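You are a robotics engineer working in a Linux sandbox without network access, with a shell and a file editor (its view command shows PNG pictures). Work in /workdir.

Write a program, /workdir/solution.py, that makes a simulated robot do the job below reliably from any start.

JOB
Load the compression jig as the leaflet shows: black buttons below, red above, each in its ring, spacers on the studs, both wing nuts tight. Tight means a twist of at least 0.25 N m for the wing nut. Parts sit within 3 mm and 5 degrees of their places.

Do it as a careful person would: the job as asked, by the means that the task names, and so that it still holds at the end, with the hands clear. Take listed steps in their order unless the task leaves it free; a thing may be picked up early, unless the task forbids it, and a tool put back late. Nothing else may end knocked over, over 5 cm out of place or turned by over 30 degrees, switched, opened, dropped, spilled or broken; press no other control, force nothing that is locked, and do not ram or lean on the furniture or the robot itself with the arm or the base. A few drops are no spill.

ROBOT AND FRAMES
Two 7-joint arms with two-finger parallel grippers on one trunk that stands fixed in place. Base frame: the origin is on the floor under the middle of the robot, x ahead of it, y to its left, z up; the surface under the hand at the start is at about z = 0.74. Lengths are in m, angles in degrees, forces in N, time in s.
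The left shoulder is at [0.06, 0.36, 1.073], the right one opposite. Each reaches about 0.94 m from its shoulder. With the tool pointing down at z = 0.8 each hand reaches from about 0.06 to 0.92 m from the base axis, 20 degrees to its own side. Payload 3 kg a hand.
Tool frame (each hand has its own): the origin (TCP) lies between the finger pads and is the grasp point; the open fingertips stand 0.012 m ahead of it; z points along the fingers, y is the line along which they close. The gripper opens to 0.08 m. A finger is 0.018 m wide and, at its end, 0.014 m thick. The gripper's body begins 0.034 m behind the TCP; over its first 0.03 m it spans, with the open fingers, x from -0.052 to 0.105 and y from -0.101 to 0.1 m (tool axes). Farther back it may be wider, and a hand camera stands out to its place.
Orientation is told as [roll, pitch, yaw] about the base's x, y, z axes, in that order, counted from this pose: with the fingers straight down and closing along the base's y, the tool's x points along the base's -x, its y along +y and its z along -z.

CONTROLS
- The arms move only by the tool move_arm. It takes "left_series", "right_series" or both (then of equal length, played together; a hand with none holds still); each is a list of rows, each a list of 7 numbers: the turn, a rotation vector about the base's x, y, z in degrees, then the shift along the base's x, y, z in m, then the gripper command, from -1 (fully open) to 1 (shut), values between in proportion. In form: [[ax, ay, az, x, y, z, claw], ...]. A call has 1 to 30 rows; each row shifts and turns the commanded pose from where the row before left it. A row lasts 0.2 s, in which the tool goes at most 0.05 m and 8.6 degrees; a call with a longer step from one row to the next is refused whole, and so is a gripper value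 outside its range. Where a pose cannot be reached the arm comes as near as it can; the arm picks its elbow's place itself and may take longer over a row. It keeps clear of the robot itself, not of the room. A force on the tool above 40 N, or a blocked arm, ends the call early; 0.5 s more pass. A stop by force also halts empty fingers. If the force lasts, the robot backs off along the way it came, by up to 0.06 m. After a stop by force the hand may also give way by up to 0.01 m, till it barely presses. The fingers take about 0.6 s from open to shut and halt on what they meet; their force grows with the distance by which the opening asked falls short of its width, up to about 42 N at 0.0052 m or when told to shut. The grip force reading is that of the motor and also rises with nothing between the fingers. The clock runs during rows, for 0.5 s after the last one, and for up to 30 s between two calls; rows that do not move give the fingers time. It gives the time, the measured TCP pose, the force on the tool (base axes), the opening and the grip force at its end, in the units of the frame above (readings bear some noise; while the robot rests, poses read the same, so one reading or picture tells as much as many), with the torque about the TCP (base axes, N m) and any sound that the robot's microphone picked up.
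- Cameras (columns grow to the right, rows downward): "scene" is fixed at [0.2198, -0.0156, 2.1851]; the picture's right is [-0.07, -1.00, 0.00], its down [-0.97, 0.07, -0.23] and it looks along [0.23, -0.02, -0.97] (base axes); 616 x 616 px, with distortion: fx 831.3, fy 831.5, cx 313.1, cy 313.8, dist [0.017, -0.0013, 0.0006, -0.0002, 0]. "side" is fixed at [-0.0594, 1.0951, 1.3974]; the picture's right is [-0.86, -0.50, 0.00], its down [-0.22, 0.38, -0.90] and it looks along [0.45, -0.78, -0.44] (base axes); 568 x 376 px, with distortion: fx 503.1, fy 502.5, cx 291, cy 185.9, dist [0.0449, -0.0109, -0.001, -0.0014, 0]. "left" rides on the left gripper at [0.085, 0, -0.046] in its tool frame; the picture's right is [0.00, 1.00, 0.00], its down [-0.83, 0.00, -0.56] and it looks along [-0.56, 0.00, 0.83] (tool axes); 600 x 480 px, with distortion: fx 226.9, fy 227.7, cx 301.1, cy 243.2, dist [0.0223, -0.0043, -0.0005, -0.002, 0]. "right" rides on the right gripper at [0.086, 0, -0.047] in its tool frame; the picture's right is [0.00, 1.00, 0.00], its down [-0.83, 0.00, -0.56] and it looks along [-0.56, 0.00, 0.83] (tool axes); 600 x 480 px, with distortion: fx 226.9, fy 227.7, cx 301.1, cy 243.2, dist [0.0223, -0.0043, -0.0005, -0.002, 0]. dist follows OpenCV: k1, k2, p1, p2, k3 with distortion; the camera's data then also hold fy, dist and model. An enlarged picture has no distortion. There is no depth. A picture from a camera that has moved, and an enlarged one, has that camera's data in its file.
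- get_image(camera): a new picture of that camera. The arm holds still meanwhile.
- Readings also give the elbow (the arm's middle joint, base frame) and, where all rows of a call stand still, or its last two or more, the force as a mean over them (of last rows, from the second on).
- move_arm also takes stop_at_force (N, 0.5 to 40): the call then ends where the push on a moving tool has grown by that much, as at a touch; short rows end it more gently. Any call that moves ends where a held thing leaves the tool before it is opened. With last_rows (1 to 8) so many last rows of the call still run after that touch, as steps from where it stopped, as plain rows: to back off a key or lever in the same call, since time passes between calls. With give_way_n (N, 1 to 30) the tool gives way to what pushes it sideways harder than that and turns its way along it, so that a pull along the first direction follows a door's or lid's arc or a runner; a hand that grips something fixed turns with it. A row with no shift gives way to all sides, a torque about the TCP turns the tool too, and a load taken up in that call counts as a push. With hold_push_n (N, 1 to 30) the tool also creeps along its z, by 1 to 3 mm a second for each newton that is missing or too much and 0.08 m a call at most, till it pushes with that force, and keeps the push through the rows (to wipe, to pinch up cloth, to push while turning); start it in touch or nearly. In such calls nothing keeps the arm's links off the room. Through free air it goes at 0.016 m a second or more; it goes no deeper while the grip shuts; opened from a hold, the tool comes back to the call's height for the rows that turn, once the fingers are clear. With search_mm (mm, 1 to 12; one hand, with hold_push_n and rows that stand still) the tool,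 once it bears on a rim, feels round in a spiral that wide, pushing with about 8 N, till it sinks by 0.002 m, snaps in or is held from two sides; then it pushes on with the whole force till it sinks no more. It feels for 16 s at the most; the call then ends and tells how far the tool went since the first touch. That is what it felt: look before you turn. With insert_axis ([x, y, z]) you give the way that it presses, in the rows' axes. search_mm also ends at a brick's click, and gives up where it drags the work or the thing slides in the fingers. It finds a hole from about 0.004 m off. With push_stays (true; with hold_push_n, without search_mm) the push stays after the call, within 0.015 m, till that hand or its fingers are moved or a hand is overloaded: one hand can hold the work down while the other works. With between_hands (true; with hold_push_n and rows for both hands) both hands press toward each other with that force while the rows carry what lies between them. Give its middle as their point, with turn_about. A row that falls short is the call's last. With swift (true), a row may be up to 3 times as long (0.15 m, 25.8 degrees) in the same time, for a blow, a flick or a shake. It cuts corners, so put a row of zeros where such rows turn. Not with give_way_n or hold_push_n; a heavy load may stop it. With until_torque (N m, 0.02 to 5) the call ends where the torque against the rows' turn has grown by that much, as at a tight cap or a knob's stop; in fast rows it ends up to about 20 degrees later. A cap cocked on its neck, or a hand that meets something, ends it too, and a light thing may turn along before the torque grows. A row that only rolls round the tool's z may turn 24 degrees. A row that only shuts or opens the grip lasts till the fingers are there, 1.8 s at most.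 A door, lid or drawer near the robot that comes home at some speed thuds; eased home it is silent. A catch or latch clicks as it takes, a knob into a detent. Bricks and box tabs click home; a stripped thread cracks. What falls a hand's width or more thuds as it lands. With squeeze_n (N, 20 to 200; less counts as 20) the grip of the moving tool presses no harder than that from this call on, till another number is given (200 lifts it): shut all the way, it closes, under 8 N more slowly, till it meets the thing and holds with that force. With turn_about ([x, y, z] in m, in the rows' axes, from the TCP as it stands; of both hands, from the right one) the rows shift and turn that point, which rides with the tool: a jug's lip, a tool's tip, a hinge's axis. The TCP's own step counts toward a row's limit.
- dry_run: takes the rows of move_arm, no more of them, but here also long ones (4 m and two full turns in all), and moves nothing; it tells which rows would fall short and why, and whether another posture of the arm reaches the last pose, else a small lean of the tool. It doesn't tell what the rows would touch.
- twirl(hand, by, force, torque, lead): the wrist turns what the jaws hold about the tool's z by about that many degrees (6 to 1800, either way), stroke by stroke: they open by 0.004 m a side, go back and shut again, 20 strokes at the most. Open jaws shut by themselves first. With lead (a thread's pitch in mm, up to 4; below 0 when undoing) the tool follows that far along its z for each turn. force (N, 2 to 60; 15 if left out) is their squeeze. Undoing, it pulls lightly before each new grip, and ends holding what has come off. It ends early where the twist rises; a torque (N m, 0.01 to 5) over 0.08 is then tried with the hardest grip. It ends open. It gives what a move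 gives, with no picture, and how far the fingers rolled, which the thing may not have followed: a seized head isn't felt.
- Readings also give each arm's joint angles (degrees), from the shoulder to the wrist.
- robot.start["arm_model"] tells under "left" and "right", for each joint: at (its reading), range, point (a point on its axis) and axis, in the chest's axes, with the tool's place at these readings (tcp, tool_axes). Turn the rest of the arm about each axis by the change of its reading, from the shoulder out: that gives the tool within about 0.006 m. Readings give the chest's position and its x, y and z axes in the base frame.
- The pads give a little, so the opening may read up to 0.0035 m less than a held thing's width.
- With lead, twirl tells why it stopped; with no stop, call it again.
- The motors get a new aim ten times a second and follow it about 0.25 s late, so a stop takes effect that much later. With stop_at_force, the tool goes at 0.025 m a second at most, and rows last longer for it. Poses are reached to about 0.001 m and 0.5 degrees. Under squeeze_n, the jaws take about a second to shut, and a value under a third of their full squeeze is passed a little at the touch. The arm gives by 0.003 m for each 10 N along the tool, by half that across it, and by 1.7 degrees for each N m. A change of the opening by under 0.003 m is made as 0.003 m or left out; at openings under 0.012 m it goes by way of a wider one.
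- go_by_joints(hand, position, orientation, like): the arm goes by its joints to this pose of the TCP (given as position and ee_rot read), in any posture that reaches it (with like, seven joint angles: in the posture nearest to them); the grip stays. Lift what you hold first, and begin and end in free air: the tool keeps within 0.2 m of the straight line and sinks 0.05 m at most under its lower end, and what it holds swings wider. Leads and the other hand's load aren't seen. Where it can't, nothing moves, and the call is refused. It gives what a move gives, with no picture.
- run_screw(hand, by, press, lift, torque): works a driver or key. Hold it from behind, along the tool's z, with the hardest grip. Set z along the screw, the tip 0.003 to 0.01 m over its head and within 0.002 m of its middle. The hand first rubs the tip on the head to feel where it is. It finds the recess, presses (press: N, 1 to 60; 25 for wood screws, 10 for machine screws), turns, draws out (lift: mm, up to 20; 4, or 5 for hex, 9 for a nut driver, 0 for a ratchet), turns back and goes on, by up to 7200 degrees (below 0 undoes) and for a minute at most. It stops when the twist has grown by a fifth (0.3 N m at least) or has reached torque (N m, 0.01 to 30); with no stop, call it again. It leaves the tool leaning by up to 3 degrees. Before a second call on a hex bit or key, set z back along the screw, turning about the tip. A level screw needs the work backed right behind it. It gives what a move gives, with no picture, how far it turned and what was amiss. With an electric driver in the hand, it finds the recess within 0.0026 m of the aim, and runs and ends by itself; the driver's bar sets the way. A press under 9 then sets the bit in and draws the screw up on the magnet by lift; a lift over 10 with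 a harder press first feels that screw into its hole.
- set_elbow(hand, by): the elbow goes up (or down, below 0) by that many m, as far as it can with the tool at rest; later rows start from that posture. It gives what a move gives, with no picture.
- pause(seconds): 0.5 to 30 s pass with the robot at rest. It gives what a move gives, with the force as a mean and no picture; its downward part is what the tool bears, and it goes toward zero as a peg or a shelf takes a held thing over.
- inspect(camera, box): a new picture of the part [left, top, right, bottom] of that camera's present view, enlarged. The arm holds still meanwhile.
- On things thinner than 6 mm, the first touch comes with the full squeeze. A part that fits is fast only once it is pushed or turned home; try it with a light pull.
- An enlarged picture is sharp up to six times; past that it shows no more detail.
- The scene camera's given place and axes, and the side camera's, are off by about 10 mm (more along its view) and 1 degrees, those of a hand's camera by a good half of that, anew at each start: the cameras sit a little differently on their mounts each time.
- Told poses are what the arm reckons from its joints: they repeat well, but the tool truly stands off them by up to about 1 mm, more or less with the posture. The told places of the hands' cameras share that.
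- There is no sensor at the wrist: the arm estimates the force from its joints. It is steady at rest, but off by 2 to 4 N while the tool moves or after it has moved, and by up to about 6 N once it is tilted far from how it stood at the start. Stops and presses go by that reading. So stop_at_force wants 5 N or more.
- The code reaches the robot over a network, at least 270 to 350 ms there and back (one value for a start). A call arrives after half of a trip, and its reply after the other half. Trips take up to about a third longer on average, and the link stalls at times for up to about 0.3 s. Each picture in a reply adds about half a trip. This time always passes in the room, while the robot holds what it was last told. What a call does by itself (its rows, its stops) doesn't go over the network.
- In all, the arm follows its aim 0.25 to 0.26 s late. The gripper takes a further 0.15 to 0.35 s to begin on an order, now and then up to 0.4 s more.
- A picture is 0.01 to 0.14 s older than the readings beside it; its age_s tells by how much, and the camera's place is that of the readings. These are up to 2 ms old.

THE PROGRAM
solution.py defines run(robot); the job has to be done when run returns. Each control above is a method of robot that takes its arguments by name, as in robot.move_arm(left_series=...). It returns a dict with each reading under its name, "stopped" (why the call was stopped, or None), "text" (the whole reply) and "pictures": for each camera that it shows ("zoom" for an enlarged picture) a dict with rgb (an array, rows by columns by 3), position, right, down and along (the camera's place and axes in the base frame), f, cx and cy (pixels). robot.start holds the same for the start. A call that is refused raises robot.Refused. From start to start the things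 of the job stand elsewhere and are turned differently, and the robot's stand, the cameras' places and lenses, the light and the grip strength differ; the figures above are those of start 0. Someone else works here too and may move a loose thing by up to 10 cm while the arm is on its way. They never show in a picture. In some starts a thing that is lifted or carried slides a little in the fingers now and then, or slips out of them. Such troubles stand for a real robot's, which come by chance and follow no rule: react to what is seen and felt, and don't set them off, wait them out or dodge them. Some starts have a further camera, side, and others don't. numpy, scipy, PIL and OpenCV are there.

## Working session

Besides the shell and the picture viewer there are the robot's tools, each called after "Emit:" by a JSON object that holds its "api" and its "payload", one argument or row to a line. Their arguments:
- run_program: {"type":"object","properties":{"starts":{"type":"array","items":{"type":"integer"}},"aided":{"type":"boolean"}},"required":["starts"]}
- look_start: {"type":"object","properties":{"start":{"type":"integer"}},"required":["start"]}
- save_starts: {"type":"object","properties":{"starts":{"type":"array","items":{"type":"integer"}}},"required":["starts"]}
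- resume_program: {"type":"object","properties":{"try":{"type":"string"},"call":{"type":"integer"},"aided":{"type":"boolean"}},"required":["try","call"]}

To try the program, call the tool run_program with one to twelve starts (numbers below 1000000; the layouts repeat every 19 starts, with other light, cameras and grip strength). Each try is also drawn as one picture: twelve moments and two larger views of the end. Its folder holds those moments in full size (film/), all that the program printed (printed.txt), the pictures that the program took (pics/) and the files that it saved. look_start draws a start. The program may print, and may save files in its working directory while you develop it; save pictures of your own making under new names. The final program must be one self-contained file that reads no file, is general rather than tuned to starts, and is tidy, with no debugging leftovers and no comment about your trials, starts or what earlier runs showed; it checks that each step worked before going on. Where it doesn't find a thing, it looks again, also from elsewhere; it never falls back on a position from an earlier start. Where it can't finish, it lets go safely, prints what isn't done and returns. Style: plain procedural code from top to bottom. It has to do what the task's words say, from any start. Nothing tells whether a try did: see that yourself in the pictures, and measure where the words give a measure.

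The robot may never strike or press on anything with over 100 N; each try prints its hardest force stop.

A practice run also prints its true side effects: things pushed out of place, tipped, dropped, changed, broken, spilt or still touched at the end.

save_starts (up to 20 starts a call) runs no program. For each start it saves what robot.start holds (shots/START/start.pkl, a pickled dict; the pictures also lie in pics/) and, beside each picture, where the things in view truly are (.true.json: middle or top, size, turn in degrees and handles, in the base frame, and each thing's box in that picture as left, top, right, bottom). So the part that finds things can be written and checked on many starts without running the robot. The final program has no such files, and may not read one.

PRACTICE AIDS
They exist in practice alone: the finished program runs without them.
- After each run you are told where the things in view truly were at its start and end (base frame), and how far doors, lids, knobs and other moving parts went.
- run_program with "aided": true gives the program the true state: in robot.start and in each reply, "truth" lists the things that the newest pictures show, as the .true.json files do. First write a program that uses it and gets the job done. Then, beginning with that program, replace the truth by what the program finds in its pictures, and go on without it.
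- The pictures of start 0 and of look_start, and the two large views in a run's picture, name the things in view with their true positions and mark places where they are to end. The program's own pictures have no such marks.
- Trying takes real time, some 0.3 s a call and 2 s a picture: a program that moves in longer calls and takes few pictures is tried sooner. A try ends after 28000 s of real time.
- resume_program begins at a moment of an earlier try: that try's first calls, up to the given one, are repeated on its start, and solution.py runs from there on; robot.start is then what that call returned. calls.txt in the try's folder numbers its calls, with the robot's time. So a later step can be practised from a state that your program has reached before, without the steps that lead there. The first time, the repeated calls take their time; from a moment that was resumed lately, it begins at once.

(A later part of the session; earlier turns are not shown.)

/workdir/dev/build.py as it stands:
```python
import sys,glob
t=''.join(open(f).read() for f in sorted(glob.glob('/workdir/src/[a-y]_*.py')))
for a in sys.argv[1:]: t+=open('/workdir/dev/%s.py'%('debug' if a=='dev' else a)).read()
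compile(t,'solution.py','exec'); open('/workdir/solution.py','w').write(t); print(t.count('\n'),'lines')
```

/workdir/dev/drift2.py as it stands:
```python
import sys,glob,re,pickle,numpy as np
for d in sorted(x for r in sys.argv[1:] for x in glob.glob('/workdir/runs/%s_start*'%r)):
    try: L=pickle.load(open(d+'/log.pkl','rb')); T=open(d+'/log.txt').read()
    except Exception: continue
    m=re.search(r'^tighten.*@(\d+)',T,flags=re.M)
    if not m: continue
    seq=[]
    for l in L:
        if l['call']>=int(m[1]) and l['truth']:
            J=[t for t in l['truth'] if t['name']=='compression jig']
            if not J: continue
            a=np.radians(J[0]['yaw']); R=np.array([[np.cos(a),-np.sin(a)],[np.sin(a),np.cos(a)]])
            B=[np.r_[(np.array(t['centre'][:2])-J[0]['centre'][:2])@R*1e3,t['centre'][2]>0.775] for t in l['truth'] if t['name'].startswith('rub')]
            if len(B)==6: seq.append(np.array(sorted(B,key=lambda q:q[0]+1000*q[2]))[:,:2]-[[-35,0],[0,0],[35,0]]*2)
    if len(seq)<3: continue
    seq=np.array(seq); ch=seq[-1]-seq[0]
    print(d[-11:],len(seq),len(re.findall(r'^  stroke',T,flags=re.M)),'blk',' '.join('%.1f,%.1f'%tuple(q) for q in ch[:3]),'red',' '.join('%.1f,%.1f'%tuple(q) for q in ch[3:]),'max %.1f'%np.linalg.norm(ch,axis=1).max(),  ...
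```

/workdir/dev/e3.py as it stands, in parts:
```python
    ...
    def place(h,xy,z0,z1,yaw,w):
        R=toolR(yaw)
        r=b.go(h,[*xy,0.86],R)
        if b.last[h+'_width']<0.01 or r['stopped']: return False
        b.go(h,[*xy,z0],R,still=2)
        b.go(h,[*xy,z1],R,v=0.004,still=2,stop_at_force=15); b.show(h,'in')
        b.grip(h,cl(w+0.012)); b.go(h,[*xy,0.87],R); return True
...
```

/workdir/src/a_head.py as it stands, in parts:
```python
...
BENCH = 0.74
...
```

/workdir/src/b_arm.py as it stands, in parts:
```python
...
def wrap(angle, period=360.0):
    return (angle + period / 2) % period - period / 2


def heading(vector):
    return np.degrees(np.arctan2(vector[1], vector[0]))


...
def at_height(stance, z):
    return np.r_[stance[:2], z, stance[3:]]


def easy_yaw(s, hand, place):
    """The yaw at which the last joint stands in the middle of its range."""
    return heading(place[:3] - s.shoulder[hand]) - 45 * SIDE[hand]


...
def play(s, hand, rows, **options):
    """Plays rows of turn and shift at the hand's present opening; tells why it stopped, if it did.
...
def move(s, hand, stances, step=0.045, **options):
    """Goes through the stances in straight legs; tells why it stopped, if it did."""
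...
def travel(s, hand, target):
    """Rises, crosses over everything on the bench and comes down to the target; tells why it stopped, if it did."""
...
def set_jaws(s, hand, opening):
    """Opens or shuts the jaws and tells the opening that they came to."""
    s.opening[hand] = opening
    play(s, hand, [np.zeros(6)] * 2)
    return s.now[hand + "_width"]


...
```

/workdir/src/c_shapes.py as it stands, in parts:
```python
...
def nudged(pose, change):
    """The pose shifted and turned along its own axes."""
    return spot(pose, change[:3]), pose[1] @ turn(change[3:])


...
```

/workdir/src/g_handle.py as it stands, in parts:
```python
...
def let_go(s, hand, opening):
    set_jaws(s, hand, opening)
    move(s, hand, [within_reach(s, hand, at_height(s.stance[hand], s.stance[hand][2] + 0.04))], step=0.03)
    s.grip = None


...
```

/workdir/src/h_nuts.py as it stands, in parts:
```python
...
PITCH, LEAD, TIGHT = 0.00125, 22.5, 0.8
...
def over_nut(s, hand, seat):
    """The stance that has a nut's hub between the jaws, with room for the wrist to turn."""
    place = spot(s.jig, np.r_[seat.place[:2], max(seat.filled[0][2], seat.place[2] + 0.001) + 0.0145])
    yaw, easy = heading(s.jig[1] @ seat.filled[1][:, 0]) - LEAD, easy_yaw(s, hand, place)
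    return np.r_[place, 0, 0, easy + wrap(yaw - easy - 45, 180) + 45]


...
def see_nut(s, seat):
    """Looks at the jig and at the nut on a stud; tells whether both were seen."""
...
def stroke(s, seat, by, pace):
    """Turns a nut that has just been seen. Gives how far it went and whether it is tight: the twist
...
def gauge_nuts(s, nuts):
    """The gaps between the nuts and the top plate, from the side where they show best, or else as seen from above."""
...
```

```bash
cd /workdir; grep -E "TELL" runs/018_start0/log.txt | sed -E 's/F\[[^]]*\] //; s/M\[[^,]*, [^,]*, /M/; s/TELL //; s/ t[0-9]+ / /; s/nuts //' | cut -c1-90 | head -48
```

```text
open yaw57.3 w31.9 M0.15] jig-93.0 [(0.81, -122.0)]
shut yaw57.4 w16.9 M0.14] jig-93.0 [(0.81, -121.0)]
step0 yaw54.4 w16.9 M0.07] jig-93.0 [(0.81, -124.0)]
step1 yaw51.5 w17.0 M0.1] jig-93.0 [(0.81, -127.0)]
step2 yaw48.4 w17.0 M0.13] jig-93.0 [(0.81, -130.0)]
step3 yaw45.6 w16.9 M0.23] jig-93.0 [(0.81, -133.0)]
step4 yaw42.6 w16.9 M0.22] jig-93.0 [(0.81, -135.0)]
step5 yaw39.4 w16.8 M0.16] jig-93.0 [(0.81, -135.0)]
step6 yaw36.2 w16.6 M0.09] jig-93.0 [(0.81, -135.0)]
step7 yaw33.5 w16.6 M0.21] jig-93.0 [(0.81, -135.0)]
step8 yaw30.5 w16.3 M0.2] jig-93.0 [(0.81, -135.0)]
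step9 yaw27.1 w16.1 M0.08] jig-93.0 [(0.81, -135.0)]
step10 yaw24.5 w16.0 M0.17] jig-93.0 [(0.81, -135.0)]
step11 yaw21.8 w15.9 M0.24] jig-93.0 [(0.81, -136.0)]
step12 yaw18.8 w15.9 M0.26] jig-93.0 [(0.81, -138.0)]
step13 yaw15.7 w15.9 M0.38] jig-93.0 [(0.81, -141.0)]
step14 yaw12.7 w16.0 M0.31] jig-93.0 [(0.81, -143.0)]
step15 yaw9.9 w16.0 M0.34] jig-93.0 [(0.81, -146.0)]
held yaw9.6 w16.0 M0.22] jig-93.0 [(0.81, -146.0)]
opened yaw9.1 w32.0 M0.05] jig-93.0 [(0.81, -146.0)]
waited yaw9.1 w32.0 M0.06] jig-93.0 [(0.81, -146.0)]
open yaw33.8 w32.0 M0.18] jig-93.0 [(0.81, -146.0)]
shut yaw33.8 w16.9 M0.19] jig-93.0 [(0.81, -146.0)]
step0 yaw30.7 w16.9 M0.28] jig-93.0 [(0.81, -146.0)]
step1 yaw27.6 w16.8 M0.13] jig-93.0 [(0.81, -146.0)]
step2 yaw24.6 w16.6 M0.13] jig-93.0 [(0.81, -146.0)]
step3 yaw21.6 w16.5 M-0.01] jig-93.0 [(0.81, -146.0)]
step4 yaw18.7 w16.3 M-0.03] jig-93.0 [(0.81, -146.0)]
step5 yaw15.6 w16.1 M-0.1] jig-93.0 [(0.81, -146.0)]
step6 yaw12.8 w15.9 M0.12] jig-93.0 [(0.81, -146.0)]
step7 yaw10.3 w15.9 M0.29] jig-93.0 [(0.81, -146.0)]
step8 yaw7.2 w16.0 M0.37] jig-93.0 [(0.81, -148.0)]
step9 yaw4.2 w16.0 M0.4] jig-93.0 [(0.81, -151.0)]
held yaw4.1 w16.0 M0.28] jig-93.0 [(0.81, -151.0)]
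opened yaw3.6 w32.0 M0.1] jig-93.0 [(0.81, -151.0)]
waited yaw3.6 w32.0 M0.09] jig-93.0 [(0.81, -151.0)]
open yaw28.9 w32.0 M0.04] jig-93.0 [(0.81, -151.0)]
shut yaw28.9 w16.9 M0.1] jig-94.0 [(0.81, -151.0)]
step0 yaw31.4 w16.9 M-0.11] jig-94.0 [(0.81, -151.0)]
step1 yaw34.5 w16.9 M0.06] jig-94.0 [(0.81, -151.0)]
step2 yaw37.9 w16.6 M0.04] jig-94.0 [(0.81, -151.0)]
step3 yaw40.8 w16.6 M0.11] jig-94.0 [(0.81, -151.0)]
step4 yaw43.6 w16.3 M0.16] jig-94.0 [(0.81, -151.0)]
step5 yaw46.9 w16.1 M0.3] jig-94.0 [(0.81, -151.0)]
step6 yaw49.7 w16.0 M0.05] jig-94.0 [(0.81, -151.0)]
step7 yaw52.4 w15.9 M-0.11] jig-94.0 [(0.81, -151.0)]
step8 yaw55.2 w16.0 M-0.15] jig-94.0 [(0.81, -150.0)]
step9 yaw58.0 w16.0 M-0.08] jig-94.0 [(0.81, -147.0)]
```

```bash
cd /workdir; sed -n '/^def tell/,/^def run/p' runs/022_start1/solution.py | head -50 | cut -c1-200; grep -E "TELL|fit \(v[0-9]+\) nut" runs/022_start1/log.txt | sed -E 's/F\[[^]]*\] //; s/M\[[^,]*, [^,]*, /M/; s/TELL //; s/ t[0-9]+ / /; s/nuts //; s/vs truth.*//; s/ *fit \(v[0-9]+\) nut -> //' | grep -vE "^(open|shut|held|opened|waited|----)" | cut -c1-100 | head -75
```

```text
def tell(s, hand, tag):
    r = order(s, "get_image", camera=hand)
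    T = r.get("truth") or []
    J = [t for t in T if t["name"] == "compression jig"]
    if not J: return _log("TELL none")
    jp = upright(*J[0]["centre"][:2], BENCH, J[0]["yaw"]); N, B, lag = [], [], None
    for t in T:
        q = (np.array(t["centre"]) - jp[0]) @ jp[1] * 1e3
        if t["name"] == "wing nut" and q[2] > 40:
            N.append((q[0], "%+4.0f z%.0f/%.0f" % (t["yaw"] - J[0]["yaw"], q[2], t["foot_top_z"][0] * 1e3 - 740)))
            if apart(t["centre"], s.stance[hand]) < 0.02: lag = wrap(t["yaw"] - s.now[hand + "_ee_rot"][2], 180)
        if t["name"] == "rubber button" and q[2] > 15: B.append((q[2] // 15 * 100 + q[0], "%+.0f%+.0f" % (q[0] - 35 * round(q[0] / 35), q[1])))
    _log("TELL %-6s lag%5.1f w%.1f F%.0f,%.0f,%.0f Mz%5.2f jig%.0f %s B %s" % (tag, lag or 0, s.now[hand + "_width"] * 1e3, *s.now[hand + "_ft_force"], s.now[hand + "_moment"][2],
         J[0]["yaw"], " | ".join(x for _, x in sorted(N)), " ".join(x for _, x in sorted(B))))
    return lag


def probe(s, hand, seat, steps, by, offset=0):
    see_nut(s, hand, seat, easy_yaw(s, hand, s.jig[0]) + 45)
    axis = spot(s.jig, np.r_[seat.place[:2], max(seat.filled[0][2], seat.place[2] + 0.001)])
    easy = easy_yaw(s, hand, axis)
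    wrist = wrap(heading(seat.filled[1][:, 0]) + heading(s.jig[1][:, 0]) + offset - easy - 20, 180) + 20
    stance = np.r_[axis + 0.0145 * UP, 0, 0, easy + wrist]
    s.opening[hand] = 0.032
    move(s, hand, [at_height(stance, BENCH + 0.105)]); move(s, hand, [stance], stop_at_force=10)
    set_jaws(s, hand, 0.0)
    for k in range(steps):
        play(s, hand, [np.r_[0, 0, -by / 3, 0, 0, 0]] * 3 + [np.zeros(6)] * 3)
        hard = abs(tell(s, hand, "step%d" % k) or 0) > 28
        if hard: break
    set_jaws(s, hand, 0.032)
    if hard: tell(s, hand, "opened")
    let_go(s, hand, 0.032)
    return hard


def big(s, hand, seat, by):
    see_nut(s, hand, seat, easy_yaw(s, hand, s.jig[0]) + 45)
    axis = spot(s.jig, np.r_[seat.place[:2], max(seat.filled[0][2], seat.place[2] + 0.001)])
    easy, sign = easy_yaw(s, hand, axis), np.sign(by)
    wrist = wrap(heading(seat.filled[1][:, 0]) + heading(s.jig[1][:, 0]) - 22.5 * sign - easy - 45 * sign, 180) + 45 * sign
    stance = np.r_[axis + 0.0145 * UP, 0, 0, easy + wrist]
    s.opening[hand] = 0.032
    move(s, hand, [at_height(stance, BENCH + 0.105)]); move(s, hand, [stance], stop_at_force=10)
    set_jaws(s, hand, 0.0)
    play(s, hand, [np.r_[0, 0, -by / 10, 0, 0, 0]] * 10 + [np.zeros(6)] * 2); tell(s, hand, "big")
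    let_go(s, hand, 0.032)


def run(robot):
(<578.9 38.4 799.2|-0.0 -0.0 10.8> 0.757) 
big    lag-22.9 w16.0 F-4,4,1 Mz 0.08 jig-2  +12 z71/61 |  +62 z70/59 B +1-0 +1+1 +0+0 -0-0 +1+0 +0-
(<578.9 38.3 800.1|-0.0 -0.1 9.4> 0.815) 
big    lag-23.0 w16.0 F-6,4,4 Mz 0.10 jig-2 -169 z72/62 |  +62 z70/59 B +1-0 +1+1 +0-1 +0-1 +1+0 +0-
(<578.9 38.0 800.8|-0.0 -0.0 10.3> 0.813) 
big    lag-22.7 w16.0 F-1,5,2 Mz 0.15 jig-2  +12 z73/62 |  +63 z70/59 B +1-1 +1+1 +0-1 +0-1 +1-1 +0-
(<579.0 37.5 801.3|-0.1 -0.1 9.8> 0.804) 
big    lag-22.4 w16.0 F-8,4,5 Mz 0.09 jig-1 -169 z73/63 |  +62 z70/59 B +1+0 +1+1 +0-0 -0+0 +2+0 +0-
(<579.2 36.9 802.0|-0.0 -0.1 9.3> 0.848) 
big    lag-22.9 w16.0 F-7,7,2 Mz 0.06 jig-1  +10 z74/63 |  +62 z70/59 B +1+0 +1+1 +0-0 +0-1 +2+0 +0-
(<579.4 36.7 802.3|-0.0 -0.1 9.3> 0.843) 
big    lag-22.5 w16.0 F-8,7,4 Mz 0.14 jig-1 -170 z75/64 |  +62 z70/59 B +1-1 +1+1 +0-0 +0-1 +2+0 +0-
(<579.9 36.9 803.1|0.1 -0.0 9.2> 0.693) 
big    lag-23.6 w16.0 F-8,3,4 Mz 0.01 jig-1   +9 z75/65 |  +62 z70/59 B +1-1 +1+1 +0-0 +0-1 +2+0 +0-
(<712.1 33.5 799.4|0.0 -0.2 -118.4> 0.583) 
big    lag 22.5 w16.0 F-1,6,2 Mz 0.09 jig-1   +9 z75/65 | -117 z69/59 B +2-1 +2+1 +1-0 +0-0 +1-1 +2+
(<712.8 33.5 798.5|0.0 -0.1 -118.1> 0.581) 
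step0  lag 22.5 w16.0 F-5,2,3 Mz 0.09 jig-1   +9 z75/65 | -147 z69/58 B +2-1 +2+1 +1-0 +1-0 +1-1 +2-
step1  lag 22.6 w16.0 F-7,4,5 Mz 0.05 jig-1   +9 z75/65 | -177 z69/58 B +2-1 +2+1 +1-0 +1-0 +1-1 +2+
step2  lag 22.5 w16.0 F-2,2,2 Mz 0.17 jig-1   +9 z75/65 | +153 z69/58 B +2-1 +2+1 +1-0 +0-0 +1-1 +2+
(<712.9 33.4 798.4|-0.1 0.0 -28.3> 0.687) 
step0  lag 23.0 w16.0 F-5,2,1 Mz 0.19 jig-1   +9 z75/65 | +123 z69/58 B +2-1 +2+1 +1-0 +1-0 +1-1 +2+
step1  lag 23.8 w16.0 F-5,2,3 Mz 0.16 jig-1   +9 z75/65 |  +94 z69/58 B +2-1 +2+1 +1-0 +1-1 +2+0 +1-
step2  lag 34.4 w17.0 F-5,4,2 Mz 0.25 jig-1   +9 z75/65 |  +75 z69/58 B +2-1 +2+1 +1-0 +2-2 +3-1 +1-
(<713.2 33.1 797.4|0.0 0.2 75.0> 0.634) 
big    lag-24.0 w15.7 F-8,7,6 Mz 0.03 jig-1   +9 z75/65 | -105 z69/59 B +1-1 +1+0 +0-0 +0-0 +3-2 +1+
(<712.5 33.3 799.5|0.0 0.0 84.7> 0.576) 
big    lag-29.6 w16.3 F-7,10,6 Mz 0.09 jig-1   +9 z75/65 |  +79 z70/59 B +2-1 +2+0 +1-0 +4-2 +2+0 +1
(<712.9 33.4 799.1|-0.1 -0.0 80.5> 0.714) 
big    lag-24.1 w16.0 F-7,10,4 Mz 0.15 jig-1   +9 z75/65 | -100 z70/60 B +2-1 +2+0 +1-0 +4-2 +2+0 +1
(<713.3 33.5 799.7|-0.0 0.1 80.1> 0.773) 
big    lag-22.8 w16.0 F-9,6,5 Mz 0.05 jig-1   +9 z75/65 |  +81 z71/61 B +1-1 +1+0 +0-0 +3-2 +1+0 +0-
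(<713.2 33.3 800.3|-0.0 0.0 80.1> 0.739) 
big    lag-22.8 w16.0 F-10,9,2 Mz 0.08 jig-1   +9 z75/65 |  -99 z72/61 B +1-1 +1+0 +0-0 +3-2 +1+0 +0
(<713.7 33.1 800.3|0.0 0.0 81.0> 0.807) 
big    lag-22.8 w16.0 F-8,8,3 Mz 0.11 jig-1   +9 z75/65 |  +82 z72/62 B +1+0 +1+1 +0-0 +3-2 +1+0 -0+
(<713.8 32.8 800.7|-0.0 0.1 81.3> 0.792) 
big    lag-23.0 w16.0 F-8,6,1 Mz-0.02 jig-1   +9 z75/65 |  -98 z73/62 B +1+0 +1+1 +0-0 +3-2 +1+0 -0+
(<713.6 33.0 801.7|-0.0 0.0 81.9> 0.79) 
big    lag-22.5 w16.0 F-8,6,2 Mz 0.00 jig-1   +9 z75/65 |  +83 z74/63 B +1+0 +1+1 +0-0 +3-2 +1+0 -0+
(<714.0 32.7 801.9|-0.0 0.1 81.9> 0.796) 
big    lag-22.6 w16.0 F-11,8,4 Mz 0.16 jig-1   +9 z75/65 |  -97 z74/64 B +1+0 +1+1 +0-0 +3-2 +1+0 -0
(<713.4 32.8 803.3|0.1 0.2 83.2> 0.702) 
big    lag-23.1 w16.0 F-6,9,4 Mz 0.05 jig-1   +9 z75/65 |  +84 z75/64 B +1+0 +2+1 +0-0 +3-2 +1+0 -0+
(<581.0 35.7 802.5|0.0 -0.0 8.3> 0.816) 
big    lag 23.0 w16.0 F-13,6,2 Mz 0.07 jig-1 -171 z75/64 |  +84 z75/64 B +1+0 +2+1 +0-0 +4-2 +1+0 -0
(<581.1 35.3 802.0|0.0 -0.1 7.7> 0.783) 
big    lag 22.4 w16.0 F-12,7,6 Mz 0.10 jig-1   +8 z74/63 |  +84 z75/64 B +1-1 +2+1 +0-0 +4-2 +1+0 +0
(<580.0 35.4 802.2|-0.1 -0.0 7.3> 0.783) 
big    lag 22.5 w16.0 F-6,7,1 Mz 0.12 jig-1 -172 z73/63 |  +84 z75/64 B +1-1 +2+1 +0-0 +4-2 +1+0 +0-
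(<580.2 35.7 802.3|0.2 -0.2 6.7> 0.677) 
big    lag 22.2 w16.0 F-6,3,0 Mz 0.06 jig-1   +7 z73/62 |  +84 z75/64 B +1-1 +2+0 +0-0 +4-2 +1+0 +0-
(<580.3 35.6 801.8|0.1 -0.1 6.4> 0.649) 
big    lag 22.3 w16.0 F-9,3,1 Mz 0.12 jig-1 -173 z72/62 |  +84 z75/64 B +1-1 +2+0 +0-0 +4-3 +1+0 +0-
(<580.9 34.4 799.8|0.0 -0.1 6.0> 0.755) 
big    lag 22.9 w16.0 F-13,6,2 Mz 0.10 jig0   +6 z71/61 |  +84 z75/64 B +2+0 +2+1 +1-1 +4-2 +1+0 +0+
(<581.3 34.1 799.8|0.0 -0.0 178.1> 0.632) 
big    lag 24.5 w16.0 F-12,7,3 Mz 0.25 jig0 +180 z71/60 |  +84 z75/64 B +2+0 +2+1 +1+0 +4-2 +1+0 +0+
(<581.1 34.0 799.6|-0.1 -0.0 179.5> 0.652) 
big    lag 23.2 w16.0 F-14,6,0 Mz 0.10 jig0   +0 z70/60 |  +84 z75/64 B +2+0 +2+0 +1-1 +4-2 +2+0 +1+
(<581.7 33.2 798.0|-0.1 0.1 179.9> 0.678) 
big    lag 22.8 w16.0 F-13,7,0 Mz 0.09 jig0 +180 z70/59 |  +84 z75/64 B +1+0 +2+1 +0+0 +4-2 +1+0 +0+
(<581.3 32.5 798.7|0.0 0.0 179.5> 0.754) 
big    lag 23.2 w16.0 F-9,3,1 Mz 0.12 jig0   +0 z69/58 |  +85 z75/64 B +1+0 +2+1 +0+0 +4-2 +1+0 +0+0
(<581.8 32.1 797.3|-0.1 0.1 179.5> 0.729) 
step0  lag 22.2 w16.0 F-4,2,4 Mz 0.16 jig0  -31 z69/58 |  +85 z75/64 B +1-1 +2+1 +0+0 +4-2 +1+0 +0+0
step1  lag 23.0 w16.0 F-7,2,2 Mz 0.17 jig0  -60 z69/58 |  +85 z75/64 B +1-1 +2+1 +0+0 +4-3 +1+0 +0+1
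step2  lag 22.2 w16.0 F-8,3,4 Mz 0.25 jig0  -91 z69/58 |  +85 z75/64 B +1-1 +2+1 +0+0 +4-3 +1+0 +0+1
(<581.9 31.6 796.8|0.1 0.1 -91.0> 0.794) 
step0  lag 22.1 w16.0 F-4,4,2 Mz 0.12 jig0 -121 z69/58 |  +85 z75/64 B +2-1 +2+0 +1+0 +4-3 +1+0 +0+0
step1  lag 22.2 w16.0 F-3,5,1 Mz 0.13 jig0 -151 z68/58 |  +85 z75/64 B +2-1 +2+0 +1+0 +4-3 +1+0 +0+0
step2  lag 22.2 w16.0 F-3,4,2 Mz 0.12 jig0 +179 z68/58 |  +85 z75/64 B +2-1 +2+0 +1+0 +4-3 +2+0 +0+0
(<582.2 31.1 796.2|0.0 -0.0 -0.4> 0.713) 
step0  lag 22.1 w16.0 F-2,-0,-0 Mz 0.15 jig0 +149 z68/58 |  +85 z75/64 B +2-1 +2+0 +1+0 +4-3 +2+0 +0
step1  lag 22.3 w16.0 F-5,0,1 Mz 0.17 jig0 +119 z68/58 |  +85 z75/64 B +2-1 +2+0 +1+0 +4-3 +1+0 +0+1
```

```bash
cd /workdir; f() { grep -E "TELL" runs/$1/log.txt | sed -E 's/ F[-0-9,]* / /; s/TELL //; s/ jig[-0-9]*//; s/  +/ /g' | grep -vE "^(open|shut|held|waited|----)" | cut -c1-100; }; f 022_start1 | tail -n +48; echo; f 020_start1 | cut -c1-62 | tail -n 52
```

```text
step0 lag 22.4 w16.0 Mz 0.10 +82 z70/60 | +64 z72/62 B +1-0 +1
step1 lag 22.2 w16.0 Mz 0.17 +60 z70/60 | +64 z72/62 B +1-0 +1
step2 lag 23.1 w16.0 Mz 0.09 +39 z70/60 | +64 z72/62 B +1-0 +1
step3 lag 23.0 w16.0 Mz 0.10 +17 z70/60 | +64 z72/62 B +1-0 +1
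step0 lag 23.5 w16.0 Mz 0.07 -5 z70/60 | +65 z72/62 B +1-0 +1+
step1 lag 23.0 w16.0 Mz 0.04 -28 z70/60 | +65 z72/62 B +1-0 +1
step2 lag 22.9 w16.0 Mz 0.12 -50 z70/59 | +65 z72/62 B +1-0 +1
step3 lag 23.5 w16.0 Mz 0.20 -71 z70/59 | +65 z72/62 B +1-0 +1
step0 lag 20.8 w16.0 Mz 0.03 -88 z70/59 | +65 z72/62 B +2-1 +2
step1 lag 20.9 w16.0 Mz 0.01 -110 z70/59 | +65 z72/62 B +2-1 +
step2 lag 20.9 w16.0 Mz 0.04 -132 z70/59 | +65 z72/62 B +2-1 +
step3 lag 21.0 w16.0 Mz 0.18 -154 z70/59 | +65 z72/62 B +2-1 +
step0 lag 22.2 w16.0 Mz 0.04 -176 z70/59 | +65 z72/62 B +2-1 +
step1 lag 22.9 w16.0 Mz 0.07 +163 z69/59 | +65 z72/62 B +2-1 +
step2 lag 22.9 w16.0 Mz 0.19 +141 z69/59 | +65 z72/62 B +2-1 +
step3 lag 23.0 w16.0 Mz 0.07 +119 z69/59 | +65 z72/62 B +2-1 +
step0 lag 22.3 w16.0 Mz 0.05 +96 z69/59 | +65 z72/62 B +2-0 +2
step1 lag 22.2 w16.0 Mz 0.04 +74 z69/59 | +65 z72/62 B +2-0 +2
step2 lag 23.1 w16.0 Mz 0.19 +53 z69/59 | +65 z72/62 B +2-0 +2
step3 lag 23.1 w16.0 Mz 0.19 +31 z69/59 | +65 z72/62 B +2-0 +2
step0 lag 22.3 w16.0 Mz 0.13 +9 z69/58 | +64 z72/62 B +2-1 +2+
step1 lag 22.2 w16.0 Mz 0.18 -13 z69/58 | +64 z72/62 B +2-1 +2
step2 lag 22.1 w16.0 Mz 0.17 -35 z69/58 | +64 z72/62 B +2-1 +2
step3 lag 22.2 w16.0 Mz 0.20 -57 z69/58 | +64 z72/62 B +2-1 +2
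step0 lag 23.3 w16.0 Mz 0.10 -79 z69/58 | +64 z72/62 B +2-1 +2
step1 lag 23.1 w16.0 Mz 0.09 -101 z69/58 | +64 z72/62 B +2-1 +
step2 lag 23.0 w16.0 Mz 0.12 -123 z69/58 | +64 z72/62 B +2-1 +
step3 lag 23.1 w16.0 Mz 0.10 -145 z68/58 | +64 z72/62 B +2-1 +
big lag-22.5 w16.0 Mz 0.05 +34 z69/59 | +64 z72/62 B +2-1 +2+1
big lag-21.9 w16.0 Mz 0.07 -146 z70/59 | +64 z72/62 B +1-1 +1+
big lag-22.8 w16.0 Mz 0.09 +33 z70/60 | +64 z72/62 B +1-1 +1+1
big lag-23.4 w16.0 Mz-0.02 -147 z71/60 | +65 z72/62 B +2+0 +1+
big lag 22.5 w16.0 Mz 0.11 -147 z71/60 | -115 z72/61 B +2+0 +2
big lag 21.9 w16.0 Mz-0.04 -147 z71/60 | +65 z71/60 B +2+0 +2+
big lag 21.8 w16.0 Mz 0.03 -147 z71/60 | -115 z70/60 B +1+0 +1
big lag 21.4 w16.0 Mz 0.05 -147 z71/60 | +75 z70/59 B +1+0 +1+
step0 lag 22.2 w16.0 Mz 0.16 -147 z71/60 | +53 z70/59 B +1+0 +
step1 lag 22.4 w16.0 Mz 0.11 -147 z71/60 | +31 z70/59 B +1+0 +
step2 lag 22.5 w16.0 Mz 0.22 -147 z71/60 | +9 z70/59 B +1+0 +1
step3 lag 22.3 w16.0 Mz 0.08 -147 z71/60 | -13 z69/59 B +1+0 +
step0 lag 22.6 w16.0 Mz 0.11 -147 z71/60 | -35 z69/59 B +1+0 +
step1 lag 22.5 w16.0 Mz 0.15 -147 z71/60 | -57 z69/59 B +1+0 +
step2 lag 22.6 w16.0 Mz 0.17 -147 z71/60 | -79 z69/59 B +1+0 +
step3 lag 22.8 w16.0 Mz 0.26 -147 z71/60 | -101 z69/59 B +1+0 
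step0 lag 22.4 w16.0 Mz 0.14 -147 z71/60 | -123 z69/59 B +1+0 
step1 lag 22.4 w16.0 Mz 0.01 -147 z71/60 | -145 z69/58 B +1+0 
step2 lag 22.6 w16.0 Mz 0.10 -147 z71/60 | -167 z69/58 B +1+0 
step3 lag 22.6 w16.0 Mz 0.16 -147 z71/60 | +171 z69/58 B +1+0 
step0 lag 19.8 w16.0 Mz 0.23 -148 z71/60 | +154 z69/58 B +1-1 
step1 lag 20.1 w16.0 Mz 0.05 -148 z71/60 | +132 z69/58 B +1+0 
step2 lag 24.7 w16.2 Mz 0.22 -147 z71/60 | +116 z69/58 B +1-0 
step3 lag 33.3 w16.6 Mz 0.34 -147 z71/60 | +104 z69/58 B +1+0 
```

```bash
cd /workdir; f() { grep -E "TELL" runs/$1/log.txt | sed -E 's/ F[-0-9,]* / /; s/TELL //; s/ jig[-0-9]*//; s/  +/ /g; s/ B .*//' | grep -vE "^(open |shut|held|waited|----)" | cut -c1-100; }; f 022_start1 | tail -n 8; echo; f 023_start1 | tail -n 44; echo; f 019_start1 | tail -n 30
```

```text
step0 lag 22.1 w16.0 Mz 0.12 -121 z69/58 | +85 z75/64
step1 lag 22.2 w16.0 Mz 0.13 -151 z68/58 | +85 z75/64
step2 lag 22.2 w16.0 Mz 0.12 +179 z68/58 | +85 z75/64
step0 lag 22.1 w16.0 Mz 0.15 +149 z68/58 | +85 z75/64
step1 lag 22.3 w16.0 Mz 0.17 +119 z68/58 | +85 z75/64
step2 lag 23.2 w16.0 Mz 0.32 +90 z68/57 | +85 z75/64
step0 lag 34.2 w17.0 Mz 0.32 +71 z68/57 | +84 z75/64
opened lag 34.3 w31.7 Mz 0.23 +71 z68/57 | +84 z75/64

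big lag 22.5 w16.0 Mz 0.05 +42 z70/60 | +62 z70/59
big lag 21.6 w16.0 Mz 0.15 -109 z70/59 | +62 z70/59
big lag 23.0 w16.0 Mz 0.11 +102 z69/59 | +63 z70/59
big lag 22.3 w16.0 Mz 0.01 +102 z69/59 | -56 z69/59
step0 lag 23.2 w16.0 Mz 0.12 +101 z69/59 | -68 z69/59
step1 lag 23.2 w16.0 Mz 0.16 +101 z69/59 | -80 z69/59
step2 lag 23.1 w16.0 Mz 0.11 +101 z69/59 | -92 z69/59
step0 lag 22.5 w16.0 Mz 0.18 +89 z69/59 | -92 z69/59
step1 lag 22.2 w16.0 Mz 0.16 +77 z69/59 | -92 z69/59
step2 lag 22.2 w16.0 Mz 0.08 +65 z69/59 | -92 z69/59
step0 lag 21.7 w16.0 Mz 0.14 +65 z69/59 | -104 z69/59
step1 lag 21.5 w16.0 Mz 0.11 +65 z69/59 | -116 z69/59
step2 lag 21.8 w16.0 Mz 0.11 +65 z69/59 | -128 z69/59
step0 lag 23.7 w16.0 Mz 0.14 +52 z69/59 | -128 z69/59
step1 lag 23.4 w16.0 Mz 0.13 +40 z69/59 | -128 z69/59
step2 lag 23.6 w16.0 Mz 0.08 +28 z69/59 | -128 z69/59
step0 lag 22.0 w16.0 Mz 0.10 +28 z69/59 | -140 z69/58
step1 lag 22.1 w16.0 Mz 0.06 +28 z69/59 | -152 z69/58
step2 lag 22.1 w16.0 Mz 0.12 +28 z69/59 | -164 z69/58
step0 lag 25.3 w16.0 Mz 0.18 +15 z69/58 | -165 z69/58
step1 lag 25.4 w16.0 Mz 0.19 +3 z69/58 | -165 z69/58
step2 lag 25.3 w16.0 Mz 0.15 -9 z69/58 | -165 z69/58
step0 lag 24.4 w16.0 Mz 0.21 -8 z69/58 | -174 z69/58
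step1 lag 24.6 w16.0 Mz 0.14 -8 z69/58 | +174 z69/58
step2 lag 25.4 w16.0 Mz 0.28 -8 z69/58 | +163 z69/58
step0 lag 24.6 w16.0 Mz 0.26 -17 z69/58 | +163 z69/58
step1 lag 25.7 w16.2 Mz 0.21 -28 z69/58 | +163 z69/58
step2 lag 27.5 w16.2 Mz 0.27 -38 z69/58 | +162 z69/58
step0 lag 29.2 w16.3 Mz 0.32 -38 z69/58 | +159 z69/58
opened lag 28.8 w32.3 Mz 0.15 -38 z69/58 | +158 z69/58
step0 lag 28.2 w16.2 Mz 0.28 -44 z69/58 | +158 z69/58
opened lag 27.5 w32.2 Mz 0.09 -45 z69/58 | +158 z69/58
step0 lag 30.9 w16.5 Mz 0.37 -45 z69/58 | +154 z69/58
opened lag 30.7 w32.5 Mz 0.13 -45 z69/58 | +154 z69/58
step0 lag 30.1 w16.3 Mz 0.39 -49 z69/58 | +154 z69/58
opened lag 30.1 w32.3 Mz 0.09 -49 z69/58 | +154 z69/58
big lag-24.5 w16.0 Mz 0.07 -49 z69/58 | -28 z69/59
big lag-22.5 w16.0 Mz 0.11 -49 z69/58 | +151 z70/59
step0 lag 22.0 w16.0 Mz 0.22 -55 z69/58 | +151 z70/60
step1 lag 22.0 w16.0 Mz 0.14 -61 z69/58 | +151 z70/60
step2 lag 21.8 w16.0 Mz 0.14 -67 z69/58 | +151 z70/60
step3 lag 22.1 w16.0 Mz 0.08 -73 z69/58 | +151 z70/60
step4 lag 21.9 w16.0 Mz 0.14 -79 z69/58 | +151 z70/60
step5 lag 21.8 w16.0 Mz 0.26 -85 z69/58 | +151 z70/60

step1 lag 22.4 w16.0 Mz 0.07 -48 z70/60 | +152 z69/58
step2 lag 22.2 w16.0 Mz 0.09 -78 z70/59 | +152 z69/58
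opened lag 22.1 w32.0 Mz 0.10 -78 z70/59 | +152 z69/58
step0 lag 23.5 w16.0 Mz 0.10 -78 z70/59 | +142 z69/58
step1 lag 23.5 w16.0 Mz 0.11 -78 z70/59 | +132 z69/58
step2 lag 23.7 w16.0 Mz 0.15 -78 z70/59 | +122 z69/58
step3 lag 25.4 w16.0 Mz 0.26 -78 z70/59 | +114 z69/58
step4 lag 26.2 w16.2 Mz 0.29 -78 z70/59 | +105 z69/58
opened lag 26.2 w32.2 Mz 0.09 -78 z70/59 | +105 z69/58
step0 lag 22.8 w16.0 Mz 0.16 -88 z70/59 | +106 z69/58
step1 lag 22.9 w16.0 Mz 0.07 -98 z70/59 | +106 z69/58
step2 lag 23.8 w16.0 Mz 0.14 -107 z70/59 | +107 z69/58
step3 lag 23.8 w16.0 Mz 0.10 -117 z70/59 | +108 z69/58
step4 lag 24.6 w16.0 Mz 0.18 -126 z70/59 | +109 z69/58
opened lag 24.6 w32.0 Mz 0.07 -126 z70/59 | +109 z69/58
step0 lag 30.8 w16.6 Mz 0.39 -124 z70/59 | +107 z69/58
opened lag 30.5 w32.5 Mz 0.02 -124 z70/59 | +107 z69/58
step0 lag 24.6 w16.0 Mz 0.17 -128 z70/59 | +108 z69/58
step1 lag 25.5 w16.0 Mz 0.30 -137 z70/59 | +109 z69/58
step2 lag 25.2 w16.0 Mz 0.30 -147 z70/59 | +109 z69/58
step3 lag 25.7 w16.2 Mz 0.30 -157 z70/59 | +109 z69/58
step4 lag 27.3 w16.2 Mz 0.41 -165 z70/59 | +109 z69/58
opened lag 27.0 w32.2 Mz 0.11 -166 z70/59 | +109 z69/58
step0 lag 31.8 w16.3 Mz 0.29 -165 z70/59 | +107 z69/58
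opened lag 32.2 w32.3 Mz 0.15 -165 z70/59 | +107 z69/58
step0 lag 26.2 w16.2 Mz 0.16 -171 z70/59 | +107 z69/58
step1 lag 26.2 w16.2 Mz 0.30 +179 z70/59 | +107 z69/58
step2 lag 27.2 w16.2 Mz 0.17 +170 z70/59 | +108 z69/58
step3 lag 28.9 w16.3 Mz 0.25 +162 z70/59 | +108 z69/58
opened lag 27.8 w32.2 Mz 0.01 +161 z70/59 | +108 z69/58
```

```bash
cd /workdir; python3 dev/drift2.py 026 027 028 029 030 031 032 033 034 035 036 037 2>&1 | sed -E 's/blk.*red//' | cut -c1-90; cat dev/cyc2.py | head -40
```

```text
/workdir/dev/drift2.py:17: SyntaxWarning: invalid escape sequence '\S'
  print(d[-11:],len(seq),len(re.findall(r'^  stroke',T,flags=re.M)),'',' '.join('%.1f,%.1f
/026_start0 13 26  0.0,0.0 0.0,0.0 0.0,0.0 max 1.0 []
/026_start2 14 27  0.0,-0.6 0.0,0.0 1.0,-0.3 max 1.1 []
/026_start5 12 25  0.0,0.6 -0.0,-0.0 0.0,-0.6 max 0.6 []
/026_start7 12 25  0.0,0.0 0.0,0.0 0.0,1.4 max 1.4 []
/026_start8 13 26  2.6,4.8 -1.4,-0.3 -1.7,0.4 max 5.5 []
029_start10 13 26  0.1,0.4 -0.9,1.1 -1.0,0.7 max 1.4 ['1.5:']
029_start11 16 28  0.8,-0.1 0.8,0.5 0.8,1.1 max 1.4 ['2.0:']
029_start12 17 28  -0.8,0.1 -0.8,0.7 -0.0,0.6 max 1.5 ['1.7:']
029_start13 15 27  1.0,-0.4 1.0,0.2 0.0,0.6 max 1.3 ['1.6:']
029_start14 13 27  0.0,1.0 0.0,1.0 0.0,0.0 max 1.0 ['1.2:']
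029_start15 13 27  -0.0,-0.6 -0.0,-1.0 -0.0,0.6 max 1.0 ['2.1:']
/029_start3 13 25  -1.0,0.2 0.0,0.0 -1.0,0.2 max 1.0 ['1.6:']
/029_start4 17 27  -0.0,-0.4 0.0,0.0 0.0,-0.6 max 1.4 ['1.9:']
/029_start6 15 27  0.2,0.4 -0.0,0.0 0.7,-0.6 max 0.9 ['1.6:']
/029_start8 15 27  0.2,-1.4 0.0,0.0 0.0,0.0 max 1.4 ['1.9:']
/029_start9 15 27  -0.2,1.1 -0.5,0.9 -0.3,-0.1 max 1.1 ['2.2:']
/030_start1 17 29  0.0,0.0 0.0,-1.0 0.0,0.0 max 1.0 ['1.6:']
030_start10 16 28  -0.8,1.1 0.0,0.0 -1.0,0.2 max 1.4 ['1.5:']
030_start16 14 25  0.0,0.0 0.0,0.0 0.0,0.0 max 1.0 ['1.9:']
030_start18 16 26  0.3,-1.0 -1.0,-0.3 -0.7,-1.2 max 1.4 ['1.7:']
/030_start7 19 27  0.0,-0.6 0.0,-0.0 0.7,-0.1 max 0.7 ['1.4:']
/030_start9 18 29  -0.1,1.9 -0.5,0.9 -0.3,0.7 max 1.9 ['2.2:']
037_start39 16 29  1.0,-1.2 0.0,0.0 0.0,1.3 max 1.5 ['1.7:']
037_start40 15 28  -0.0,1.0 0.0,0.0 0.0,-1.0 max 1.0 ['1.6:']
037_start44 15 26  -0.0,0.0 -0.7,1.2 0.3,1.0 max 1.4 ['1.7:']
037_start45 15 26  0.7,0.7 0.0,0.0 0.7,0.7 max 1.0 ['1.7:']
037_start50 16 29  -0.1,1.4 -0.1,1.4 0.0,0.0 max 1.4 ['1.7:']
037_start52 17 29  0.0,-0.6 -0.0,-0.0 0.0,-0.4 max 1.0 ['1.6:']
037_start53 14 26  0.1,1.0 0.1,1.0 0.1,1.0 max 1.0 ['1.4:']
037_start55 17 27  -0.4,0.9 -0.4,0.9 -0.4,0.9 max 1.0 ['1.6:']
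import sys,glob,json,numpy as np
for st in sys.argv[2:]:
    E=[json.loads(l) for l in open('/workdir/runs/%s_start%s/cyc.txt'%(sys.argv[1],st))]
    ang=None; out=[]; cmd=[0,0]; jy=None
    for e in E:
        if e['t']=='cyc': out.append('\n [%d,%d]'%(e['least'],e['pace']))
        elif e['t']=='un': cmd[e['k']]-=e['by']; lastk=None
        elif e['t']=='str': cmd[e['k']]+=e['turned']; lastk=e
        else:
            J=[t for t in e['truth'] if t[0]=='com'][0]; a=np.radians(J[2]); ux=np.array([np.cos(a),np.sin(a)])
            N=sorted([t for t in e['truth'] if t[0]=='win'],key=lambda t:(np.array(t[1][:2])-J[1][:2])@ux)
            if len(N)<2: continue
            y=np.array([-(t[2]-J[2]) for t in N])
            if ang is None: y0=y; ang=np.zeros(2); cmd=[0,0]; lastk=None; jy=J[2]; continue
            exp=ang+cmd; ang=exp+(y-y0-exp+180)%360-180; cmd=[0,0]
            if lastk and ang.max()>-130: out.append('%s%s(%.0f %.0f)'%('AB'[lastk['k']],'*'*lastk['tight'],*ang)+('j%+.0f'%(J[2]-jy) if abs(J[2]-jy)>1 else ''))
            jy=J[2]
    print(st,' '.join(out))
```

```bash
cd /workdir; diff src_bak_run037/h_nuts.py src/h_nuts.py; for r in 026_start0 029_start3 030_start1 037_start39 045_start110; do echo $r; grep -E "^PITCH|by = np.clip|= stroke\(" runs/$r/solution.py | head -4; done; python3 dev/cyc3.py 045 112 | cut -c1-1500
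```

```text
56c56,57
<         pose, quality = fit([view], SHAPES["nut"], nut_guesses(s.jig, seat, (0, -0.002, 0.002), range(0, 180, 10)), screens, ON_STUD, 0, 0.001)
---
>         guesses = nut_guesses(s.jig, seat, (0, -0.002, 0.002), range(0, 180, 10))
>         pose, quality = fit([view], SHAPES["nut"], guesses, screens, ON_STUD, 0, 0.001)
97c98,99
<         if reachable(s, hand, stance) and reachable(s, hand, at_height(stance, TRAVEL_Z)) and clearance(s, hand, stance, 0.0, points) > 0.01:
---
>         in_reach = reachable(s, hand, stance) and reachable(s, hand, at_height(stance, TRAVEL_Z))
>         if in_reach and clearance(s, hand, stance, 0.0, points) > 0.01:
108,109c110,113
<         jig, quality = fit([view], SHAPES["jig"], turned_about(s.jig, (0, -3, 3)), solids_of(stacked(s)[1:]), [0.003, 0.003, 0.001, 0.3, 0.3, 2])
<         found = [fit([view], SHAPES["top"], [chained(jig, upright(0, 0, nuts[0].place[2] - HEIGHT["top"]))], [], [0.001, 0.001, 0.0005, 0.2, 0.2, 1], 0, 0.001)]
---
>         guesses = turned_about(s.jig, (0, -3, 3))
>         jig, quality = fit([view], SHAPES["jig"], guesses, solids_of(stacked(s)[1:]), [0.003, 0.003, 0.001, 0.3, 0.3, 2])
>         plate = chained(jig, upright(0, 0, nuts[0].place[2] - HEIGHT["top"]))
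>         found = [fit([view], SHAPES["top"], [plate], [], [0.001, 0.001, 0.0005, 0.2, 0.2, 1], 0, 0.001)]
135,136d138
< 
< 
026_start0
PITCH, LEAD, TIGHT = 0.00125, 22.5, 0.8
        turned, tight[k] = stroke(s, nuts[k], np.clip(to_go[k] + 90, 90, 180), 10)
029_start3
PITCH, LEAD, TIGHT = 0.00125, 22.5, 0.8
        by = np.clip(to_go[k] - min(to_go[1 - k] - 35, 0), 70, 180)
        turned, tight[k] = stroke(s, nuts[k], by, 20 if to_go[k] > by else 10)
030_start1
PITCH, LEAD, TIGHT = 0.00125, 22.5, 0.8
        by = np.clip(to_go[k] - min(to_go[1 - k] - 35, 0), 70, 180)
        turned, tight[k] = stroke(s, nuts[k], by, 20 if to_go[k] > by else 10)
037_start39
PITCH, LEAD, TIGHT = 0.00125, 22.5, 0.8
        by = np.clip(to_go[k] - min(to_go[1 - k] - 35, 0), 70, 180)
        turned, tight[k] = stroke(s, nuts[k], by, 20 if to_go[k] > by else 10)
045_start110
PITCH, LEAD, TIGHT = 0.00125, 22.5, 0.8
        by = np.clip(to_go[k] - min(to_go[1 - k] - 35, 0), 70, 180)
        turned, tight[k] = stroke(s, nuts[k], by, 20 if to_go[k] > by else 10)
            by = np.clip(to_go[k] - min(to_go[1 - k] - least / 2, 0), least, 180)
112 None(0 0) -35,-0/153; uA(-1 -77) -34,-1/153; uB(-78 -77) -34,-1/153; uA(-78 -247) -34,-1/153; 
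 [70,10] uB(-248 -247) -34,-1/153; A(-248 -172) -34,-1/153; B(-177 -172) -34,-1/153; A(-177 -102) -34,-1/153; B(-106 -102) -35,-0/153; A(-106 -32) -35,-0/153; B(-50 -32) -34,0/153; A(-50 24) -34,0/153; B*(-27 24) -34,0/153; A(-27 79) -34,0/153; A*(-26 129) -34,-0/153; uA(-27 55) -34,-0/153; uB(-103 55) -35,1/153; uA(-103 -114) -35,1/153; 
 [35,10] uB(-272 -114) -34,0/153; B(-213 -114) -34,0/153; A(-213 -79) -34,0/153; B(-175 -79) -35,1/153; A(-175 -44) -35,1/153; B(-141 -44) -35,1/153; A(-141 -9) -35,1/153; B(-106 -9) -34,0/153; A(-106 26) -34,0/153; B(-81 24) -34,0/153; A(-82 48) -35,1/154; B(-49 48) -35,1/153; A(-50 82) -35,1/154; B*(-17 81) -34,-0/154; A(-17 114) -34,-0/154; A*(-16 125) -34,-0/154; uA(-17 51) -34,-0/154; uB(-91 50) -34,0/154; uA(-91 -118) -34,0/154; 
 [140,10] uB(-259 -118) -34,0/154; A(-259 22) -34,0/154; B(-150 22) -34,0/154; B(-23 22) -34,0/154; A*(-24 57) -33,0/154; B*(-15 57) -35,1/154; uA(-16 -15) -35,1/154; uB(-91 -15) -35,1/153; uA(-91 -184) -35,1/153; 
 [70,4]
```

```bash
cd /workdir; cat > dev/exp8.py <<'EOF'

# ======== dev experiment: tightening pace, with seeded off-centre buttons (all loops bounded)
import json
_X = open('cyc.txt', 'w'); _T0 = time.time(); _seats0 = leaflet_seats
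SEED, CYCLES = 0.002, 4
STRATS = [(70, 10, 0.8), (70, 23, 0.8)]
def leaflet_seats():
    seats = _seats0()
    for seat in seats:
        if seat.kind == 'red' and seat.place[0] < 0.01: seat.place[1] = SEED
    return seats
def _note(**k): _X.write(json.dumps(k) + '\n'); _X.flush()
def _look(s, seat):
    if not see_nut(s, seat): raise RuntimeError('nut not seen')
    _note(t='pos', truth=[(t['name'][:3], t['centre'], t['yaw'], t['tilt']) for t in _D.truth if t['name'][:3] in ('com', 'rub', 'win', 'top', 'mid')])
def _unstroke(s, seat, by):
    hand, stance = s.hand, over_nut(s, s.hand, seat)
    easy = easy_yaw(s, hand, stance); wrist = wrap(stance[5] + 2 * LEAD - easy + 45, 180) - 45
    stance[5] = easy + wrist; by = min(by, 138 - wrist)
    if not travel(s, hand, at_height(stance, BENCH + 0.115)) and not move(s, hand, [stance], stop_at_force=10):
        set_jaws(s, hand, 0.0); count = int(np.ceil(by / 23))
        play(s, hand, [np.r_[0, 0, by / count, 0, 0, z] for z in np.diff(np.round(np.linspace(0, PITCH * by / 360, count + 1), 4))])
    let_go(s, hand, 0.032)
    seat.filled = nudged(seat.filled, [0, 0, PITCH * by / 360, 0, 0, by])
    return by
def tighten(s):
    global TIGHT
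    nuts = [seat for seat in s.seats if seat.kind == 'nut']; first = int(abs(s.jig[0][0]) * 1e6) % len(STRATS)
    to_go = [360 * gap / PITCH for gap in gauge_nuts(s, nuts)]
    for cycle in range(CYCLES + 1):
        if time.time() - _T0 > 2400: break
        least, pace, TIGHT = STRATS[(cycle + first) % len(STRATS)]
        if cycle:
            _note(t='loosen')
            for by in (90, 90, 90):
                for k in (0, 1):
                    _look(s, nuts[k]); done = _unstroke(s, nuts[k], by); to_go[k] += done; _note(t='un', k=k, by=float(done))
        tight = [False, False]
        _look(s, nuts[0]); _note(t='cyc', least=least, pace=pace, limit=TIGHT, to_go=[float(x) for x in to_go])
        for _ in range(30):
            k = tight.index(False) if any(tight) else int(np.argmax(to_go))
            expected = heading(nuts[k].filled[1][:, 0]); _look(s, nuts[k])
            slip = wrap(heading(nuts[k].filled[1][:, 0]) - expected, 180); to_go[k] += slip
            by = np.clip(to_go[k] - min(to_go[1 - k] - least / 2, 0), least, 180)
            turned, tight[k] = stroke(s, nuts[k], by, 20 if to_go[k] > by else pace); to_go[k] -= turned
            _note(t='str', k=k, by=float(by), turned=float(turned), slip=float(slip), tight=bool(tight[k]), w=_D.spun[0], stop=_D.spun[1], F=_D.spun[2], M=_D.spun[3])
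            del _V[200:]
            if all(tight): break
        for k in (0, 1):
            expected = heading(nuts[k].filled[1][:, 0]); _look(s, nuts[k]); to_go[k] += wrap(heading(nuts[k].filled[1][:, 0]) - expected, 180)
        _note(t='end', to_go=[float(x) for x in to_go])
_spin8 = spin
def spin(s, hand, *a):
    r = _spin8(s, hand, *a); _D.spun = (s.now[hand + '_width'], bool(r), s.now[hand + '_ft_force'], s.now[hand + '_moment'][2]); return r
_D.spun = (0, False, [0, 0, 0], 0)
EOF
cat > dev/cyc4.py <<'EOF'
import sys,glob,json,numpy as np
def buttons(e):
    J=[t for t in e['truth'] if t[0]=='com'][0]; a=np.radians(J[2]); R=np.array([[np.cos(a),-np.sin(a)],[np.sin(a),np.cos(a)]])
    B=sorted([np.r_[(np.array(t[1][:2])-J[1][:2])@R*1e3,t[1][2]>0.775] for t in e['truth'] if t[0]=='rub'],key=lambda q:q[0]+1000*q[2])
    return (np.array(B)[:,:2]-[[-35,0],[0,0],[35,0]]*2,J[2]) if len(B)==6 else None
rows=[]
for d in sorted(x for r in sys.argv[1:] for x in glob.glob('/workdir/runs/%s_start*'%r)):
    try: E=[json.loads(l) for l in open(d+'/cyc.txt')]
    except Exception: continue
    out=[]; last=None; n=0; b0=None
    for e in E:
        if e['t']=='pos': last=buttons(e) or last
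        elif e['t']=='cyc': b0=last; c=e; S=[]
        elif e['t']=='str': S.append(e)
        elif e['t']=='end':
            ch=last[0]-b0[0]; ch-=np.median(ch,axis=0); m=np.linalg.norm(ch,axis=1); i=m.argmax(); off=np.linalg.norm(b0[0],axis=1).max()
            loaded=sum(x['w']>0.0166 or x['stop'] for x in S)
            out.append('[%d,%d,%s] %.0f/%.0f L%d j%.0f %.1f%s'%(c['least'],c['pace'],c['limit'],-e['to_go'][0],-e['to_go'][1],loaded,(last[1]-b0[1]+180)%360-180,m[i],'(#%d %.0f,%.0f)'%(i,*last[0][i]) if m[i]>1.8 else ''))
            rows.append((c['least'],c['pace'],c['limit'],n,-sum(e['to_go'])/2,loaded,m[i],off,abs((last[1]-b0[1]+180)%360-180))); n+=1
    print(d.split('_start')[1],' | '.join(out))
rows=np.array(rows)
for key in sorted({tuple(r[:3]) for r in rows}):
    r=rows[(rows[:,:3]==key).all(1)]; print(key,'n',len(r),'angle %.0f+-%.0f loaded %.1f creep mean %.2f >1.8: %d  >3: %d jig %.1f max %.0f'%(r[:,4].mean(),r[:,4].std(),r[:,5].mean(),r[:,6].mean(),(r[:,6]>1.8).sum(),(r[:,6]>3).sum(),r[:,8].mean(),r[:,8].max()))
EOF
grep -n "def let_go" -A8 src/g_handle.py; python3 dev/build.py dev exp8
```

```text
150:def let_go(s, hand, opening):
151-    set_jaws(s, hand, opening)
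152-    move(s, hand, [within_reach(s, hand, at_height(s.stance[hand], s.stance[hand][2] + 0.04))], step=0.03)
153-    s.grip = None
154-
155-
156-def way_out(s, thing):
157-    """The level shift that takes a part farthest from its neighbours and keeps it on the bench and within reach."""
158-    skin, points = spot(thing.pose, SHAPES[thing.kind].skin), obstacles(s, thing, thing.pose[0])
1729 lines
```

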